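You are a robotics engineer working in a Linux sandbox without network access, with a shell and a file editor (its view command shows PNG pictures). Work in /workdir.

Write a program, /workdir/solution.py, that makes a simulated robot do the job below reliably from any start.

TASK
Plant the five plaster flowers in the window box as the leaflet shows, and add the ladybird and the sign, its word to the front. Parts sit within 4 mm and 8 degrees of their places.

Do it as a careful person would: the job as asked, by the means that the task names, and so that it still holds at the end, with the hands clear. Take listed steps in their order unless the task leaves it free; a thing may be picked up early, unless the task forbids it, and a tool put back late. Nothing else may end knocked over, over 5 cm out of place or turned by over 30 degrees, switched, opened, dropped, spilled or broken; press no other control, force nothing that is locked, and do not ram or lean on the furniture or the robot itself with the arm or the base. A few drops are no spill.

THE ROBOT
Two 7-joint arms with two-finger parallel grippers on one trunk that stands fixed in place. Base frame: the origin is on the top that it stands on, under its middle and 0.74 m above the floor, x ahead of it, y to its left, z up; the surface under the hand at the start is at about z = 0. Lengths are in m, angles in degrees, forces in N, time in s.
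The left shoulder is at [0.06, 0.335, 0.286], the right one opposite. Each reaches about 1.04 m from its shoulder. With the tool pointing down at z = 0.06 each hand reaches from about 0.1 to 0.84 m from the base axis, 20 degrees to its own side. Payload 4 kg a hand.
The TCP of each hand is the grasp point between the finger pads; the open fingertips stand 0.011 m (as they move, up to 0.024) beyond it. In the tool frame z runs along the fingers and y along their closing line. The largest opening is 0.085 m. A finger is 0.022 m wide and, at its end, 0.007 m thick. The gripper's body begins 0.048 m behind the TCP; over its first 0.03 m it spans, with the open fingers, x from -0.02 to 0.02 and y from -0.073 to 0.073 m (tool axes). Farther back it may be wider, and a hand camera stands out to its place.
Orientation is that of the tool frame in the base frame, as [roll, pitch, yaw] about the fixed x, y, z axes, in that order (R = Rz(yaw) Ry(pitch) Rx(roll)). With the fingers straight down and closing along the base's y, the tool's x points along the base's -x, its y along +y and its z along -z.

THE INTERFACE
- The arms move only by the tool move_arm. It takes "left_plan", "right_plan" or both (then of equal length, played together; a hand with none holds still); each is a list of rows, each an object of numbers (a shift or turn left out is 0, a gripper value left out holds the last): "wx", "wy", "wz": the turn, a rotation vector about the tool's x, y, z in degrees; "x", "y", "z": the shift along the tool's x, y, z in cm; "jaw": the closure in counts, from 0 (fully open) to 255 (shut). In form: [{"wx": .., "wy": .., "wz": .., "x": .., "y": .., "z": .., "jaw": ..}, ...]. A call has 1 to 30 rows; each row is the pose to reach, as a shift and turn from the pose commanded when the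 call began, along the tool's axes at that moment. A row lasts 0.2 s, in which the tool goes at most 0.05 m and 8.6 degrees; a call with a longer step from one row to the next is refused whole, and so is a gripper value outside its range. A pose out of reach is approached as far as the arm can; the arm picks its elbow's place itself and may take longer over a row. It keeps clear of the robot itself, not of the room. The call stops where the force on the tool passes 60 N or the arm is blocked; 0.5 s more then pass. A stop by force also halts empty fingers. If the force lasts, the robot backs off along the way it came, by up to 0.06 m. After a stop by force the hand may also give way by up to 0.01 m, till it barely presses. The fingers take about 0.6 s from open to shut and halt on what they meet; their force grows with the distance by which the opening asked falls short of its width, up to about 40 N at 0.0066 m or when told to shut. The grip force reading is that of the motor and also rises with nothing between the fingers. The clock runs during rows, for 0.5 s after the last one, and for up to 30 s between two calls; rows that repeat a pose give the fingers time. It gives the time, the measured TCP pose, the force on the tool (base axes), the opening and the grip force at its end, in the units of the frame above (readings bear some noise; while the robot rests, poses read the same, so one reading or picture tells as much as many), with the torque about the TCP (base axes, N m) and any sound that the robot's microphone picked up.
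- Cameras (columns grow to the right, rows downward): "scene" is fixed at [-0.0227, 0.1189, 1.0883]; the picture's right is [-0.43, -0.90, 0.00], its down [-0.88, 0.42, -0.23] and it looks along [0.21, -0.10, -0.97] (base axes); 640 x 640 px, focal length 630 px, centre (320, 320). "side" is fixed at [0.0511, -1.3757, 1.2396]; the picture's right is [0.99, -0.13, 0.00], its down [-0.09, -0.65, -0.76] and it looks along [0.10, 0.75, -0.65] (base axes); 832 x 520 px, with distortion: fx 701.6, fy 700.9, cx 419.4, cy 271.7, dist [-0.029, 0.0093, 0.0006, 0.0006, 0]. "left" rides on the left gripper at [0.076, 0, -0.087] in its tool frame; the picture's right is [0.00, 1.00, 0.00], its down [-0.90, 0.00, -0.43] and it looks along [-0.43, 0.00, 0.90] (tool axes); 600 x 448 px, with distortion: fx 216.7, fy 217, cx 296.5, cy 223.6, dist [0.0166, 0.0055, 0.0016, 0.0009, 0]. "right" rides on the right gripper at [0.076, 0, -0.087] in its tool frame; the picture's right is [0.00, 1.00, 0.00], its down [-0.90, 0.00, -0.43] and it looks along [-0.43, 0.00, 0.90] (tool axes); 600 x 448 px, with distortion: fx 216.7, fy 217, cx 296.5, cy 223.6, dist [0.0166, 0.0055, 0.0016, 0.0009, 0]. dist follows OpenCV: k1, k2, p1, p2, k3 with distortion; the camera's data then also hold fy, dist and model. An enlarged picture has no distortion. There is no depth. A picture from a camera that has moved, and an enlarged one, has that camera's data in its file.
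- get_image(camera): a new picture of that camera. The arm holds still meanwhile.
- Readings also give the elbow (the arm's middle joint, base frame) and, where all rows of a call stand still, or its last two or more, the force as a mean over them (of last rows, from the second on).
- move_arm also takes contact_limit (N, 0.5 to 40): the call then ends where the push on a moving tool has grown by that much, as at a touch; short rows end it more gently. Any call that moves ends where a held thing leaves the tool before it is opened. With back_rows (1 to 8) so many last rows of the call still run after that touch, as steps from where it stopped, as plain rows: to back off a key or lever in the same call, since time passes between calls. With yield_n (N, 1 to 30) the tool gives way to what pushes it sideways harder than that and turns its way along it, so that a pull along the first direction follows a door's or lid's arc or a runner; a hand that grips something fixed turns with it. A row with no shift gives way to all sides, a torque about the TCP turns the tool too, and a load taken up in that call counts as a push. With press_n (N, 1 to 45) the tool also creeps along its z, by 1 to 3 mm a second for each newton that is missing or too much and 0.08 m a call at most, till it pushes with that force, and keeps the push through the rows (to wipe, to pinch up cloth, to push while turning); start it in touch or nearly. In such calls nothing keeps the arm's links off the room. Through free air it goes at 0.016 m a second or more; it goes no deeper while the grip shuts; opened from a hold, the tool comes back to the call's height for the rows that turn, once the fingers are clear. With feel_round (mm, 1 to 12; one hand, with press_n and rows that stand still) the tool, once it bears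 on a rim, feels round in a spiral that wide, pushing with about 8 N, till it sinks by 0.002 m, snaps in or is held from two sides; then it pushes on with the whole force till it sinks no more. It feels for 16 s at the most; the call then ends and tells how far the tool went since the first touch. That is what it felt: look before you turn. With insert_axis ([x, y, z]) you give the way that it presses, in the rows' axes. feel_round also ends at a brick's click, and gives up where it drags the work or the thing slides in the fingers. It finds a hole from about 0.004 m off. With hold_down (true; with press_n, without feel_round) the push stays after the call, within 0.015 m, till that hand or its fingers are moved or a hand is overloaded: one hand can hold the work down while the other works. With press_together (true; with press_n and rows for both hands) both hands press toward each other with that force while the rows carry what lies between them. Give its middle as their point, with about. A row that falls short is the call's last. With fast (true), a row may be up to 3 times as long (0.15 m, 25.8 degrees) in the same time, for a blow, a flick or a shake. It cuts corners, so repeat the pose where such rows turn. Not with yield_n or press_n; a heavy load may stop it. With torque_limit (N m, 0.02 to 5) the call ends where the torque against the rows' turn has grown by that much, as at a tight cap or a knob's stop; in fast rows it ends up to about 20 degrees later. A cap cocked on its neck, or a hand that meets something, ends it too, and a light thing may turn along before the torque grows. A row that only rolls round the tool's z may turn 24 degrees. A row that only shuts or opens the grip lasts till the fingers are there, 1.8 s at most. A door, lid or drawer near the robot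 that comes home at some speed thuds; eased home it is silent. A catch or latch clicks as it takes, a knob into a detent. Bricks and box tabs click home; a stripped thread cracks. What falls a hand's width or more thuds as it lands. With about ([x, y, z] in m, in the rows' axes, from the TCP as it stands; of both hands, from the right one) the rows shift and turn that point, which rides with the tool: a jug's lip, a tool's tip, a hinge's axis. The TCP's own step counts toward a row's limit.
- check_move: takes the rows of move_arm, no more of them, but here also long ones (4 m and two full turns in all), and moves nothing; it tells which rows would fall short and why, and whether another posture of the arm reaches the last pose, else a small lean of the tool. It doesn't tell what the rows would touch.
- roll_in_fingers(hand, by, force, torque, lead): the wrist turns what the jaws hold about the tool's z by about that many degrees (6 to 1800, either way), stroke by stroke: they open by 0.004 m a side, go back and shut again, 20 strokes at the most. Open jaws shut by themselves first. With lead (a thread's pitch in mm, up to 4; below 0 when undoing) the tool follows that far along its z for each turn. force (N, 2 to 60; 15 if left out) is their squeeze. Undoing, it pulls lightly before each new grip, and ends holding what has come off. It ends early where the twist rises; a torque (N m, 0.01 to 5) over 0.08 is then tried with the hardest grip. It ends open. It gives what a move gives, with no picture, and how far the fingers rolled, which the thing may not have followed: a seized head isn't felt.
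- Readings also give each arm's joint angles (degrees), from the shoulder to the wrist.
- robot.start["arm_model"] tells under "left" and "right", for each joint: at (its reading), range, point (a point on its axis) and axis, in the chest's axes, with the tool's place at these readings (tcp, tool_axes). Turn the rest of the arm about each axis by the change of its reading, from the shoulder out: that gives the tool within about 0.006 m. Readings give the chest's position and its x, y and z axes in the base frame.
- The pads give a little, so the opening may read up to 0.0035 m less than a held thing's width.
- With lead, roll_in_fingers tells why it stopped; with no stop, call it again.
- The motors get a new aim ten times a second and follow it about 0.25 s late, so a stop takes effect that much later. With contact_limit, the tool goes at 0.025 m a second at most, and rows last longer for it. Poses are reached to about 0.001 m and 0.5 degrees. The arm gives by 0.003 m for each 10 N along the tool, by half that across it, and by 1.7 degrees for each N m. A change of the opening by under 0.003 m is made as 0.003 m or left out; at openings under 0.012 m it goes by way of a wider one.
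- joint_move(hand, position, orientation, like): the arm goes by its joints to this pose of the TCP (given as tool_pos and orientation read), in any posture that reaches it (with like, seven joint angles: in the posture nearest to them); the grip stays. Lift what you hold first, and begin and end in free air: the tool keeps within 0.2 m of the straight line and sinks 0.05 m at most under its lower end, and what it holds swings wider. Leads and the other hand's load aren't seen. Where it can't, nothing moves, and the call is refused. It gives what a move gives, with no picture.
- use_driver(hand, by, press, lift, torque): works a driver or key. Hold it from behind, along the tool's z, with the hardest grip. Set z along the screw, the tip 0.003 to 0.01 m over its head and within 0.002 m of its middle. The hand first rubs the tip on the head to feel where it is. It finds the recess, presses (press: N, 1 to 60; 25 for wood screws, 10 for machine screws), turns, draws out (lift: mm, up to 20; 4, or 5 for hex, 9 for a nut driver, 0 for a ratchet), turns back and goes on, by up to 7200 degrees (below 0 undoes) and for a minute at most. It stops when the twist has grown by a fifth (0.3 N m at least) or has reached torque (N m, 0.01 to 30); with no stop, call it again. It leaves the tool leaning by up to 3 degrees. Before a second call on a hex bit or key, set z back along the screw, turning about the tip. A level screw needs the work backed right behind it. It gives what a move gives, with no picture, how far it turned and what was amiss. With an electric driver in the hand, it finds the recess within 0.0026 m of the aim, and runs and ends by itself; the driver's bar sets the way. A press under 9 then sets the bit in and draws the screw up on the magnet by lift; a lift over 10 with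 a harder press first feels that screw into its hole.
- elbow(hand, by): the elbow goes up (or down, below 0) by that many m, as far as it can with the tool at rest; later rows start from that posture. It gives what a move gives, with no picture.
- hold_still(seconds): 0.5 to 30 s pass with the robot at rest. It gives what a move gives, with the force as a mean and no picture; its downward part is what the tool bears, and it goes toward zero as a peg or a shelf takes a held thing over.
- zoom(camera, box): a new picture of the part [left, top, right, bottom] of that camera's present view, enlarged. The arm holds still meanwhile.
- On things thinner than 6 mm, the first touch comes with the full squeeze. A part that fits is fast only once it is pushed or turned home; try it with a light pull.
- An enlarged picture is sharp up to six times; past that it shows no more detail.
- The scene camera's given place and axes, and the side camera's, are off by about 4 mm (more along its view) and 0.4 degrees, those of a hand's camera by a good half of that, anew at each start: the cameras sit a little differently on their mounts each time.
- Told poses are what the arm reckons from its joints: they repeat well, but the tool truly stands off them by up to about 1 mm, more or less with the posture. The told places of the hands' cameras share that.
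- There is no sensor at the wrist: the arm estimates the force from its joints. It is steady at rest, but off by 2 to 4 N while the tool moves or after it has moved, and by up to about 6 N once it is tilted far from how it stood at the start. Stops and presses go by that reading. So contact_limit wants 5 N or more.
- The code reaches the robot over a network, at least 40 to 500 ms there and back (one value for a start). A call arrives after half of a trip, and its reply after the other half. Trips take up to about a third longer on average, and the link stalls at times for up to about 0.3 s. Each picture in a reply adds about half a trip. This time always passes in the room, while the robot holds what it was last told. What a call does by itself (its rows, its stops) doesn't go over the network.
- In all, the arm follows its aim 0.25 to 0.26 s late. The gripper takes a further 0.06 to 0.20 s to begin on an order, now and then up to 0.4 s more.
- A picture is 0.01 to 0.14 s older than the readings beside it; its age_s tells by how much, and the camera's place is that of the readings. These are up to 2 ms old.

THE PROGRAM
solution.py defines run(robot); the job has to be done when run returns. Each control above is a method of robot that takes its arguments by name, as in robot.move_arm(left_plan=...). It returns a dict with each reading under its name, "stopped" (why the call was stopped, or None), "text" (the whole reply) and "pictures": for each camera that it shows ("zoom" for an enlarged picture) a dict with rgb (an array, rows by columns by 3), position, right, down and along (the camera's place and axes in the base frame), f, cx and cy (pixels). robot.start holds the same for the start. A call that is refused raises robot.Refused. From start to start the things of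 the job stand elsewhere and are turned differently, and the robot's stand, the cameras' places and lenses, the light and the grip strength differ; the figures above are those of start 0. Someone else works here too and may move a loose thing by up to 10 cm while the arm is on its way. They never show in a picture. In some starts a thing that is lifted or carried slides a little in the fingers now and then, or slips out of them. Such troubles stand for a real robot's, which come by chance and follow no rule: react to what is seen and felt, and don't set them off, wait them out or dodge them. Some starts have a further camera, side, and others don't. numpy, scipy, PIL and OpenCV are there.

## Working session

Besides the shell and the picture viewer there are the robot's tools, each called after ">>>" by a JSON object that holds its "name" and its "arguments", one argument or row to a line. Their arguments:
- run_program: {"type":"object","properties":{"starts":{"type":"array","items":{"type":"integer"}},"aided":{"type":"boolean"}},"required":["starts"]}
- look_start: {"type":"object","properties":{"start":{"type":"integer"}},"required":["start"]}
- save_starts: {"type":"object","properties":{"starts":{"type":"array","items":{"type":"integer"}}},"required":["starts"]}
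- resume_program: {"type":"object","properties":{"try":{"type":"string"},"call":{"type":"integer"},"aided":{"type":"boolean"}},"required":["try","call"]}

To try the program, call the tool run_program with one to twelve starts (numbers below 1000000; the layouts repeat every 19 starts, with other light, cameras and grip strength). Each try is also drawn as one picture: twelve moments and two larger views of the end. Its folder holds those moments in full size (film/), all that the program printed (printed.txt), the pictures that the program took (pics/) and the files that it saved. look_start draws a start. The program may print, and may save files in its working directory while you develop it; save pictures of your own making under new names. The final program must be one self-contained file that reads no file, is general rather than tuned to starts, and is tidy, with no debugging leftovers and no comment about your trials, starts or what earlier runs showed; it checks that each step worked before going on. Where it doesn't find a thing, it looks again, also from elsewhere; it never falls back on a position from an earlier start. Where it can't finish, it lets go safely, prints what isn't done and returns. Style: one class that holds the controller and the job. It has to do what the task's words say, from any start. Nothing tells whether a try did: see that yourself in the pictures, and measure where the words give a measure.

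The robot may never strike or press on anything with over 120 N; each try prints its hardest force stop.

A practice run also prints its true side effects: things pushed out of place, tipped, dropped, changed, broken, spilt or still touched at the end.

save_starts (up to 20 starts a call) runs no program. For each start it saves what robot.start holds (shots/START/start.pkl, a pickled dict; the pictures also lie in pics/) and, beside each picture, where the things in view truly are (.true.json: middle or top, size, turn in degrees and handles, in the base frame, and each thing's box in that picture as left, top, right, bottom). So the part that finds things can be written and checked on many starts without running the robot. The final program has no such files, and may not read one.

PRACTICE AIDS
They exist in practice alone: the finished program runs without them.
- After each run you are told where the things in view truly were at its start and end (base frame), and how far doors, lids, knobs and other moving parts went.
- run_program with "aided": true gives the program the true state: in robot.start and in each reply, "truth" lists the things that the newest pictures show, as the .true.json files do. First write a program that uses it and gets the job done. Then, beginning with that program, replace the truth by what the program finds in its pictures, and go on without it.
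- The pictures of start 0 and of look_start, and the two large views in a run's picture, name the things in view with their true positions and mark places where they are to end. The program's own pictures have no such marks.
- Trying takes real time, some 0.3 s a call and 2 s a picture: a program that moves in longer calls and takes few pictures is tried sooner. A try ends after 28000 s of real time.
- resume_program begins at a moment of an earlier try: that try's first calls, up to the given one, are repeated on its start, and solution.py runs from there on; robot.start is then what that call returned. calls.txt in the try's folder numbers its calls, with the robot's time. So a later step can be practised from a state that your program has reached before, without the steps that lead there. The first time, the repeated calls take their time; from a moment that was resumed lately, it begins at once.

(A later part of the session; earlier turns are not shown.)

```bash
cd /workdir && awk '$1>=412 && $1<=432' runs/039_start20/log.txt | cut -c1-210
```

```text
 412  891.7     feel l [328.2 -80.1  95.5] [179.9, 0.1, -53.9] q [56 38  0 94  0 48 -3] F [1.1, 0.5, 1.5] w 20.8 18.3 stopped in row 21 (left hand): TOUCH
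 412  891.7 LOWER True off (1.1 -0.1 -0.3 | -0.2 -0.3 -0.2) early 0.0
 413  891.7 stands True [0.64]
 414  893.8     jaw l [327.2 -78.9  95.7] [179.9, 0.2, -53.9] q [56 38  0 95  0 48 -3] F [1.4, 1.3, -0.5] w 35.3 0.1
 415  896.1     mv l [327.4 -79.4 162.8] [179.9, 0.1, -53.9] q [56 32 -1 90  0 58 -3] F [-0.5, -0.7, 0.0] w 35.3 0.1
 416  897.5     mv l [327.6 -79.1 222.7] [179.9, 0.1, -53.9] q [56 28 -1 85  0 67 -3] F [-0.1, 1.7, -0.8] w 35.3 0.1
 417  897.5 measure leaf pair True [327.5 -79.0 68.1 y-53.7 lean0.4] (0.3 0.8 0.0 | -0.0 0.0 0.1) [1.0, 1.0, 1.0, 0.28]
 417  897.5 done leaf pair (0.5 0.4 -0.2 | 0.1 0.4 0.1)
 417  897.5 ===== blue star x 60 cpu 58
 417  897.5 plan 0.02 ('left', '[157.8 -78.3 29.8 y-80.8 lean0.0]', 'w 38 tight 0.00')
 418  900.4     jm l [157.2 -78.4 214.7] [-179.7, -0.1, -80.7] q [75 20 -2 99  1 60  3] F [0.0, 0.2, 1.7] w 35.3 0.1
 419  902.7     mv l [157.4 -78.2  99.7] [-179.8, 0.0, -80.6] q [ 75  31  -3 108   2  41   2] F [0.0, 1.0, 1.2] w 35.3 0.0
 420  902.7 measure blue star True [159.6 -78.8 0.0 y171.3 lean0.0] (0.6 0.9 -0.0 | -0.0 0.0 0.1) [1.0, 1.0, 1.0, 1.0]
 421  904.9     jaw l [157.4 -78.3 100. ] [-179.8, 0.0, -80.6] q [ 75  31  -3 108   2  41   2] F [0.1, 1.0, 1.1] w 52.1 0.0
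 422  909.0     feel l [157.2 -78.8  29.5] [-179.8, 0.0, -80.6] q [ 76  39  -1 111   2  30   2] F [1.4, 0.5, 2.5] w 52.1 0.1
 423  910.4     jaw l [157.3 -79.   29.8] [-179.8, 0.0, -80.6] q [ 76  39  -1 111   2  30   2] F [1.5, 0.3, 2.6] w 39.1 18.7
 424  911.7     mv l [157.2 -79.2  40.2] [-179.8, 0.0, -80.6] q [ 76  38  -1 111   2  31   2] F [0.5, 1.3, -0.9] w 39.1 18.4
 425  913.4     mv l [157.2 -78.9 100.3] [-179.8, -0.1, -80.6] q [ 75  31  -2 108   2  41   2] F [0.1, 2.1, 0.4] w 33.2 0.1 stopped in row 4 (left hand): the held thing left the tool; the commanded pose is now 
 426  914.7     jaw l [157.2 -78.7 100.1] [-179.8, 0.0, -80.6] q [ 75  31  -2 108   2  41   2] F [0.1, 2.0, 0.4] w 28.5 0.1
 427  915.9     jaw l [157.2 -78.7 100. ] [-179.8, 0.0, -80.6] q [ 75  31  -2 108   2  41   2] F [0.1, 2.0, 0.3] w 23.2 0.1
 428  917.2     jaw l [157.2 -78.7 100. ] [-179.8, 0.0, -80.6] q [ 75  31  -2 108   2  41   2] F [0.2, 2.0, 0.4] w 53.3 0.1
 428  917.2 ** blue star: it has left the fingers
 430  917.2 scan left ['blue star[153.6 -67.7 -0.0 y53.4 lean0.0]'] missing []
 430  917.2 plan 0.05 ('left', '[156.2 -67.7 29.8 y-90.6 lean0.0]', 'w 38 tight 0.00')
 431  922.6     mv l [156.5 -67.8 100. ] [-179.7, 0.0, -90.5] q [ 73  30  -5 110   4  40  10] F [0.4, 0.1, 1.6] w 53.3 0.0
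 432  922.6 measure blue star True [153.8 -67.6 -0.0 y53.3 lean0.0] (0.2 -0.1 -0.0 | 0.0 0.0 -0.2) [0.76, 0.76, 0.79, 0.79, 1.0, 1.0, 1.0, 1.0]
```

```bash
cd /workdir && python build.py && python lint.py && cat src/b_shapes.py src/d_arm.py; grep -n -E "open\(|pickle|log\(|truth|imwrite|time\.|start [0-9]|trial|debug" solution.py
```

```text
1697 lines
unused top ['run']
unused methods ['__init__']
no docstring ['frame', 'raised', 'heading', 'halfway', 'wrap', 'circle', 'oblong', 'make_head', 'make_stem', 'project', 'sample', 'other', 'arm_model', 'run', '__init__', 'note', 'angles', 'boxes', 'jaws', 'gripping', 'joint_move', 'park', 'missing', 'run']
# ---------------------------------------------------------------- models

def circle(radius, x=0.0, y=0.0):
    turn = np.arange(24) * 15 * DEG
    return np.c_[x + radius * np.cos(turn), y + radius * np.sin(turn)]


def oblong(length, width, x=0.0, y=0.0):
    return np.array([[1, 1], [-1, 1], [-1, -1], [1, -1]]) * [length / 2, width / 2] + [x, y]


def all_round(values):
    """Values at equal angles, smoothly refined to one every six degrees."""
    values = list(values)
    return CubicSpline(np.linspace(0, 60, len(values) + 1), values + values[:1], bc_type='periodic')(np.arange(60))


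def rosette(radii, fold=1):
    """A smooth outline from radii at equal angles, repeated fold times round the origin."""
    turn = np.arange(60) * 6 * DEG
    return all_round(list(radii) * fold)[:, None] * np.c_[np.cos(turn), np.sin(turn)]


def loft(material, outline, *levels):
    """An outline drawn up through levels, each a height or a (height, scale)."""
    levels = [level if isinstance(level, tuple) else (level, 1) for level in levels]
    return material, MM * np.array([np.c_[outline * scale, np.full(len(outline), z)] for z, scale in levels])


def thicken(rings, axis):
    """Put points between those of a loft, so that none is over 5 mm from the next."""
    rings = np.moveaxis(rings, axis, 0)
    rings = np.concatenate([rings, rings[:1]]) if axis else rings
    rows = [np.linspace(a, b, int(norm(a - b, axis=1).max() / 0.005) + 1, endpoint=False)
            for a, b in zip(rings, rings[1:])]
    return np.moveaxis(np.concatenate(rows + [rings[-1:]]), 0, axis)


def solid(*pieces):
    """Lofts listed from the bottom up, with points all over their sides."""
    skin = np.vstack([thicken(thicken(rings, 0), 1).reshape(-1, 3) for _, rings in pieces])
    return SimpleNamespace(pieces=pieces, skin=skin, middle=(skin.min(0) + skin.max(0)) / 2)


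def moved(shape, pose):
    """The pieces of a solid, set at a pose."""
    return [(material, carry(pose, rings)) for material, rings in shape.pieces]


def make_kind(name, colour, fold, pivot, reach, *pieces, foot=(), tinges=(), belly=None):
    """A sort of part.

    It looks the same fold times in a turn, and is gripped at the height pivot, with the fingertips going on by reach.
    Its foot is hidden while it stands in a socket. Seen from the hand that holds it, sheen and shade may give it
    the colour of the materials in tinges. belly is its colour when it lies upside down.
    """
    return SimpleNamespace(name=name, colour=colour, tinges=tinges, belly=belly or colour, fold=fold, pivot=pivot * MM,
                           reach=reach * MM, shape=solid(*foot, *pieces), shown=solid(*pieces))


def rests(kind):
    """The poses in which a part can come to rest: upright, or on a face of its hull with its middle low above it."""
    planes, middle = ConvexHull(kind.shape.skin).equations, kind.shape.skin.mean(0)
    downs, heights = planes[:, :3], -planes @ np.r_[middle, 1]
    steady = ((middle + heights[:, None] * downs) @ downs.T + planes[:, 3]).max(1) < 1e-5
    found = [np.eye(4)]
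    for k in np.argsort(heights):
        known = (pose[2, :3] @ downs[k] <= -0.93 for rest in found for pose in alike(kind, rest))
        if steady[k] and heights[k] < 0.035 and not any(known):
            x, y, z = -downs[k]
            tipped = frame(z=-planes[k, 3], roll=np.arctan2(np.hypot(x, y), z) / DEG)
            found.append(tipped @ frame(yaw=np.arctan2(x, y) / DEG))
    return found


def alike(kind, pose):
    """All poses in which a part looks as it does in this one."""
    return [pose @ frame(yaw=turn) for turn in np.arange(kind.fold) * 360 / kind.fold]


def turns(kind):
    """The turns at which to try the outline of an upright part."""
    return [0] if kind.fold == ROUND else [-6, 0, 6] if kind is SIGN else np.arange(0, 360 / kind.fold, 10)


def make_head(name, colour, fold, radii, *levels):
    return make_kind(name, colour, fold, 16, 9,
                     loft('green', circle(12.4), (0, .92), 1, 11), loft(colour, rosette(radii, fold), 11, *levels))


def make_stem(name, length):
    return make_kind(name, 'green', ROUND, length - 13, 15,
                     loft('green', circle(5), 27, 42.3), loft('green', circle(8), 42.3, 52.3),
                     loft('green', circle(5), 52.3, length - 2, (length, .66)),
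                     foot=[loft('green', circle(5), (0, .8), 1, 27)], tinges=['ring'])


DAISY = [21.0, 20.8, 20.2, 18.3, 16.0, 15.0, 16.0, 18.3, 20.2, 20.8]
YELLOW = make_head('yellow daisy', 'yellow', 6, DAISY, 19, (21.7, .843))
PINK = make_head('pink daisy', 'pink', 6, DAISY, 19, (21.7, .843))
STAR = make_head('blue star', 'blue', 5,
                 [15.0, 16.5, 19.2, 21.7, 19.2, 16.5, 15.0, 14.0, 13.5, 13.3, 13.5, 14.0], 20, (21.3, .927))
ROSE = make_head('red rose', 'red', 1,
                 [18.1, 17.5, 17.2, 17.5, 18.3, 19.6, 21.0, 21.6, 21.6, 20.8, 19.3, 16.6, 15.2, 17.1, 19.6,
                  20.7, 21.4, 21.3, 20.5, 19.4, 18.3, 17.6, 17.2, 17.4, 18.1, 19.5, 21.3, 21.7, 20.6, 19.3],
                 19.5, (20.5, .97))
BUD_TOP = all_round([23.9, 21.7, 22.8, 22.3, 21.4, 23.4, 21.7, 21.1, 22.2, 23.3])
BUD = make_head('purple bud', 'purple', 1,
                [17.9, 18.0, 18.4, 19.1, 20.2, 21.4, 22.0, 20.8, 19.4, 18.5, 18.1, 18.1, 18.6, 19.5, 20.6,
                 21.7, 22.0, 21.2, 19.3, 17.1, 15.1, 14.6, 15.6, 19.8, 23.9, 22.1, 20.1, 19.4, 19.0, 18.1],
                BUD_TOP - 1, (BUD_TOP, .97))
SHORT, MEDIUM, LONG = make_stem('short stem', 88), make_stem('medium stem', 114), make_stem('long stem', 140)
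BLADE = np.array([[8, 5], [11, 6.9], [15, 8], [19, 7.8], [23, 6.2], [26, 3.5], [28.2, 0]])
BLADE = np.vstack([BLADE, BLADE[-2::-1] * [1, -1]])
LEAF = make_kind('leaf pair', 'green', 2, 8.5, 5.5,
                 loft('green', circle(10.5), (0, .9), 1, 12.4, (13, .95)),
                 loft('green', BLADE, 6.7, 11.1), loft('green', -BLADE, 6.7, 11.1))
SHELL = rosette([15.4, 15.7, 16.4, 16.9, 17.5, 17.0, 17.0, 18.1, 17.1, 16.2,
                 15.3, 15.2, 15.5, 16.0, 16.5, 16.9, 16.3, 15.7, 15.4, 15.2])
DOTS = [(2.3, -6.2, 5.3), (2.6, -6.8, -3.8), (2.6, 0.5, -8.3), (2.1, 5.6, 6.7), (2.1, 6.0, -1.2)]
LADYBIRD = make_kind('ladybird', 'red', 1, 10, 6,
                     loft('black', SHELL, 0, 7), loft('red', SHELL, 7, 13, (15.3, .955), (18.5, .7)),
                     *[loft('black', circle(*dot), 19.3) for dot in DOTS],
                     foot=[loft('hole', circle(5.7), 0)], belly='black')
SIGN = make_kind('sign', 'white', 1, 28, 10,
                 loft('white', oblong(63.6, 10),
                      (11, (.843, .9)), (12.5, (.953, 1)), 16, 36, (39.5, (.953, 1)), (41, (.843, .9))),
                 foot=[loft('white', oblong(49.6, 10), (0, (.98, .9)), 0.5, 11)], tinges=['steel'])

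ROW = [-120, -60, 0, 60, 120]
PLANTER = solid(loft('clay', oblong(299, 110.6), 0, 40.5), loft('soil', oblong(289, 100.6), 40),
                loft('clay', oblong(53.3, 13.5, -60, -36), 40),
                *[loft('ring', circle(11.15, x, 22), 40) for x in ROW],
                *[loft('hole', circle(6.6, x, 22), 40) for x in ROW])
PEG = solid(loft('white', circle(5), 0, 5, (6, .8)))
RACK = solid(loft('wood', oblong(140, 200), 0, 35))
POST = solid(loft('steel', circle(50), 0, 50), loft('steel', circle(32), 50, 80),
             loft('steel', oblong(180, 70, -20), 80, 100))

# The bays of the rack, in its own frame, and what each is for.
BAYS = [(kind, frame(x * MM, y * MM, z * MM)) for kind, x, y, z in [
    (LONG, -35, 72, 8), (MEDIUM, -35, 22, 8), (MEDIUM, 35, 72, 8), (SHORT, 35, 22, 8), (SHORT, 0, -23.3, 8),
    (SIGN, 0, -73.5, 24)]]


def leaflet():
    """The steps in their order: a part, its place in the planter, how deep it goes in or on, and the steps it needs."""
    def step(kind, x, y, z, depth, yaw=0, *needs):
        return SimpleNamespace(kind=kind, place=frame(x * MM, y * MM, z * MM, yaw), depth=depth * MM,
                               needs=needs, host=needs[0] if needs else None, part=None, misses=0, hope=0)

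    lengths = [88, 114, 140, 114, 88]
    stems = [step(kind, x, 22, 16, 24) for kind, x in zip([SHORT, MEDIUM, LONG, MEDIUM, SHORT], ROW)]
    leaves = [step(LEAF, ROW[k], 22, 68.3, lengths[k] - 52.3, 35, stems[k]) for k in range(5)]
    heads = [step(kind, ROW[k], 22, lengths[k] + 5, 11, 0, stems[k], leaves[k])
             for k, kind in enumerate([YELLOW, BUD, ROSE, STAR, PINK])]
    return [step(LADYBIRD, 87.8, -29.6, 40, 6, -4.4), step(SIGN, -60, -36, 29, 11),
            *[each[k] for each in (stems, leaves) for k in (2, 1, 3, 0, 4)], *[heads[k] for k in (0, 4, 1, 3, 2)]]


# ---------------------------------------------------------------- the arms

# How far each joint is kept from the low and from the high end of its range, for a natural posture.
RESERVE = np.array([[0, 0, 130, 15, 50, 0, 0], [0, 0, 130, 0, 50, 0, 0]])


def other(hand):
    return 'right' if hand == 'left' else 'left'


def arm_model(start, hand):
    model = SimpleNamespace(**{name: np.array(values, float) for name, values in start['arm_model'][hand].items()})
    model.axis /= norm(model.axis, axis=1, keepdims=True)
    model.chest, model.tool = frame(*start['chest position']), frame(*model.tcp)
    model.tool[:3, :3] = Rotation.from_matrix(model.tool_axes.T).as_matrix()
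    return model


def chain(model, angles):
    """For rows of joint angles: the frames of the tool, and the points and axes of the joints."""
    pose, points, axes = np.tile(model.chest, (len(angles), 1, 1)), [], []
    for point, axis, turn in zip(model.point, model.axis, (angles - model.at).T):
        points.append(pose[:, :3, :3] @ point + pose[:, :3, 3])
        axes.append(pose[:, :3, :3] @ axis)
        step = np.tile(np.eye(4), (len(angles), 1, 1))
        step[:, :3, :3] = Rotation.from_rotvec(turn[:, None] * axis, degrees=True).as_matrix()
        step[:, :3, 3] = point - step[:, :3, :3] @ point
        pose = pose @ step
    return pose @ model.tool, np.stack(points, 1), np.stack(axes, 1)


def follow(model, angles, goals, swivel=True):
    """Joint angles that bring the tool to the goals by the shortest way, and their costs (inf if they won't do)."""
    angles, going = np.array(angles, float), np.arange(len(goals))
    for _ in range(25):
        tools, points, axes = chain(model, angles[going])
        miss = np.c_[goals[going, :3, 3] - tools[:, :3, 3],
                     Rotation.from_matrix(goals[going, :3, :3] @ tools[:, :3, :3].transpose(0, 2, 1)).as_rotvec()]
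        slopes = np.concatenate([np.cross(axes, tools[:, None, :3, 3] - points), axes], 2)
        slopes[:, 2] *= swivel
        damped = slopes.transpose(0, 2, 1) @ slopes + 1e-4 * np.eye(6)
        step = (slopes @ np.linalg.solve(damped, miss[..., None]))[..., 0]
        angles[going] += step / np.maximum(1, abs(step).max(1, keepdims=True) / 0.25) / DEG
        going = going[norm(miss, axis=1) > 0.001]
        if not len(going):
            break
    margin = np.minimum(angles - model.range[:, 0] - RESERVE[0], model.range[:, 1] - angles - RESERVE[1])
    cost = np.where(margin.min(1) < 2.5, np.inf, (np.clip(1 - margin / 14, 0, 1) ** 2).sum(1) * 2)
    cost[going] = np.inf
    return angles, cost


def upright_posture(model, goals):
    """Joint angles with the elbow straight up for each goal, and their costs."""
    wrist = goals[:, :3, 3] - 0.31 * goals[:, :3, 2] - model.point[0]
    bearing, yaw = np.arctan2(wrist[:, 1], wrist[:, 0]) / DEG, np.arctan2(goals[:, 1, 0], goals[:, 0, 0]) / DEG
    angles = np.tile([0.0, 25, 0, 100, 0, 55, 0], (len(goals), 1))
    angles[:, [0, 6]] = np.sign(model.axis[0, 2]) * np.c_[bearing, wrap(yaw - bearing)]
    return follow(model, wrap(follow(model, angles, goals, False)[0]), goals, False)


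def drawn_in(model, angles, radius):
    """Pose and posture with the same turn of shoulder and wrist, the tool pointing down at a radius from the base."""
    posture = np.array([[angles[0], 0, 0, 100, 0, 80, angles[6]]])
    tool = chain(model, posture)[0][0]
    way = (tool[:3, 3] - model.point[0])[:2]
    pose = frame(*model.point[0, :2] + radius * way / norm(way), 0.33, heading(tool), roll=180)
    return pose, follow(model, posture, pose[None], False)[0][0]


def balls(start, end, radius, count=8):
    """A rod as a row of balls (x, y, z, radius)."""
    return np.c_[np.linspace(start, end, count), np.full(count, radius)]


def arm_balls(model, angles):
    """Upper arm, forearm and hand, with some room to spare."""
    tools, points, _ = chain(model, np.array([angles], float))
    shoulder, elbow, wrist = points[0, [1, 3, 5]]
    return np.vstack([balls(shoulder, elbow, 0.07), balls(elbow, wrist, 0.065),
                      balls(wrist, carry(tools[0], [0, 0, -0.04]), 0.065),
                      balls(*carry(tools[0], [[0, 0, -0.08], [0.05, 0, -0.11]]), 0.085, 2)])


def fingertip(width):
    """How far the fingertips stand beyond the TCP at an opening."""
    return np.sqrt(0.05715 ** 2 - (width / 2 - 0.0049) ** 2) - 0.0325


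def hand_boxes(width, load=None):
    """The half of the hand on its +y side as boxes (middle, half size): the finger first, the load last."""
    side, tip = width / 2 / MM, fingertip(width) / MM
    bounds = MM * np.array([
        [-11, side, tip - 38, 11, side + 12, tip], [-14, side, tip - 46, 14, side + 24, tip - 28],
        [-20, side, tip - 62, 20, side + 34, tip - 42], [-20, 14, -95, 20, 70, tip - 58], [-20, 0, -100, 20, 40, -47],
        [-55, 0, -122, 20, 18, -78], [20, 0, -116, 97, 20, -78], [-38, 0, -140, 38, 38, -95],
        [35, 0, -170, 78, 45, -135], [-47, 0, -360, 47, 47, -140]])
    if load is not None:
        far_corner = [load[:, 0].max(), abs(load[:, 1]).max(), load[:, 2].max()]
        bounds = np.vstack([bounds, np.r_[load.min(0) * [1, 0, 1], far_corner]])
    return np.c_[bounds[:, 3:] + bounds[:, :3], bounds[:, 3:] - bounds[:, :3]] / 2


HAND = hand_boxes(0.085)


def farthest(tool, boxes, way):
    """How far the hand stands out in a direction of the base frame."""
    local = way @ tool[:3, :3]
    local[1] = abs(local[1])
    return way @ tool[:3, 3] + (boxes[:, :3] @ local + boxes[:, 3:] @ abs(local)).max()


def clearance(tool, boxes, things):
    """The least distance from the hand to things given as balls, 20 mm at the most."""
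    local = (things[:, :3] - tool[:3, 3]) @ tool[:3, :3]
    local[:, 1] = abs(local[:, 1])
    low, high = (boxes[:, :3] - boxes[:, 3:]).min(0), (boxes[:, :3] + boxes[:, 3:]).max(0)
    near = np.maximum(local - high, low - local).max(1) < things[:, 3] + 0.02
    beyond = abs(local[near, None] - boxes[:, :3]) - boxes[:, 3:]
    return (norm(np.maximum(beyond, 0), axis=2) + np.minimum(beyond.max(2), 0) - things[near, 3:]).min(initial=0.02)


def at_cruise(tool, boxes):
    """The tool, raised so that hand and load pass over the flowers."""
    return raised(tool, max(0, CRUISE + farthest(tool, boxes, -UP)))


def make_grip(kind, pose, width, cost=0.0, makeshift=False):
    """A way to hold a part: pose is the tool's frame in the part's."""
    return SimpleNamespace(pose=pose, width=width, cost=cost, makeshift=makeshift,
                           boxes=hand_boxes(width + SPARE, carry(inv(pose), kind.shape.skin)))


def leaning_tool(kind, width, height, lean):
    """The tool's frame, at a lean, in a level frame between the pads that lies at a height above the ground.

    Where the ground keeps the pad from reaching down far enough, the part is taken nearer to its lower corner.
    """
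    sin, cos = abs(np.sin(lean * DEG)), np.cos(lean * DEG)
    too_low = max(0, kind.reach * cos + 0.011 * sin + min(2.5 * MM, 0.3 * height) - height)
    aside = min(too_low / (sin + 1e-9), 0.011 * sin)
    reach = kind.reach - (too_low - aside * sin) / cos
    return frame(roll=180) @ frame(pitch=lean) @ frame(np.sign(lean) * aside, 0, reach - fingertip(width))


def grips(kind, lies, makeshift=False):
    """All grips in which the pads meet a part at opposite places, with the tool leaning by up to 45 degrees.

    A part that has fallen over is best taken so that the tool has least to lean to set it upright;
    a stem may, at worst, be taken by its foot. Makeshift grips only do to get a part out of a tight spot:
    they may be off its middle, or so much askew that a small part turns in the fingers.
    """
    rest = lies if lying(lies) else np.eye(4)
    ground, along = carry(rest, kind.shape.skin)[:, 2].min(), rest[:2, 2 if abs(rest[2, 2]) < 0.95 else 0]
    span = np.ptp(kind.shape.skin, axis=0).max()
    most_skew = 1 if makeshift and span < 0.06 else 0.3 if lying(rest) and span < 0.05 else 0.03
    pivots = [kind.pivot, 0.02] if lying(rest) and kind.fold == ROUND else [kind.pivot]
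    yaws = np.arange(0, 360 if lying(rest) else 360 / kind.fold, 18 if kind is STAR else 15)
    found = []
    for pivot, turn, offset in product(pivots, yaws, [0, -0.007, 0.007] if makeshift else [0]):
        spot = carry(rest, [0, 0, pivot])
        level = inv(rest) @ frame(*spot, np.arctan2(along[1], along[0]) / DEG + turn) @ frame(offset)
        x, y, z = carry(inv(level), kind.shape.skin).T
        between = (abs(x) < 0.0115) & (z > -kind.reach)
        x, y = x[between], y[between]
        width, (first, second) = np.ptp(y), (x[y > y.max() - 0.5 * MM], x[y < y.min() + 0.5 * MM])
        skew = max(0, max(first.min(), second.min()) - min(first.max(), second.max())) / width
        lengthwise = abs(level[1, 1]) > 0.2 if kind is SIGN else kind.fold == ROUND and abs(level[2, 1]) > 0.2
        if width > 0.068 or skew > most_skew or lengthwise:
            continue
        wobble = max(0, 1 - max(np.ptp(first), np.ptp(second)) / 0.012) * (width / 0.04) ** 2
        for lean in (0, -15, 15, -30, 30, -45, 45):
            pose = level @ frame(y=(y.max() + y.min()) / 2) @ leaning_tool(kind, width, spot[2] - ground, lean)
            across, _, depth = carry(inv(pose), [0, 0, pivot])
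            if offset and (abs(across) > 0.009 or depth > fingertip(width) - 0.002):
                continue
            cost = (lean / 30) ** 2 + abs(lean) / 60 + wobble + 0.3 * (skew > 0) + (kind is LEAF and turn % 90 > 0)
            if makeshift:
                cost += 10 * skew + (offset != 0)
            elif lying(rest):
                rights = pivot == kind.pivot and abs(level[2, 1]) < 0.15
                cost += 10 * skew + (abs(upright_lean(pose)) / 5 if rights else 40)
            found.append(make_grip(kind, pose, width, cost, makeshift))
    return found


def upright_lean(grip_pose):
    """How the tool leans when it holds a part upright in this grip."""
    return np.arctan2(grip_pose[2, 0], -grip_pose[2, 2]) / DEG


def set_down(kind, grip):
    """The poses in which a part in this grip can be set on the table, best first: upright, or nearly on its side."""
    upright = upright_lean(grip.pose)
    leans = [upright] if abs(upright) < 61 else []
    leans += [np.clip(upright - 88 * np.sign(upright), -most, most) for most in (55, 45)]
    poses = [frame(roll=180) @ frame(pitch=lean) @ inv(grip.pose) for lean in leans]
    return [frame(*-carry(pose, kind.shape.middle)[:2], -carry(pose, kind.shape.skin)[:, 2].min()) @ pose
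            for pose in poses]


def make_route(hand, grip, place, depth, host):
    """The tool's way to a part at a place: from high down to near, along the fingers to entry, and down to low."""
    way = place[:3, 2] if place[2, 2] > 0.99 else UP
    low = place @ grip.pose
    entry = frame(*way * (depth + ENTRY)) @ low
    near = entry @ frame(z=-0.06)
    return SimpleNamespace(hand=hand, grip=grip, place=place, depth=depth, host=host, way=way, low=low, entry=entry,
                           near=near, high=at_cruise(near, grip.boxes), postures=[], cost=0.0, crowding=None)


def early_release(route):
    """How far short of its end a route has to stop, so that the stem between the fingers keeps off the palm."""
    if route.host:
        stem = np.pad(carry(route.host.pose, route.host.kind.shape.skin), ((0, 0), (0, 1)))
        for height in np.arange(0, route.depth, 0.002):
            if clearance(raised(route.low, height), route.grip.boxes[3:len(HAND)], stem) > 0.003:
                return height
    return 0.0


1203:        """Bring the cameras to ever new places, and name the one that is ready each time."""
```

```bash
cd /workdir && cp -r src src_040 && cp solution.py final_040.py && md5sum solution.py
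```

```text
791baabc54cf51693cbf96bccc523f65  solution.py
```

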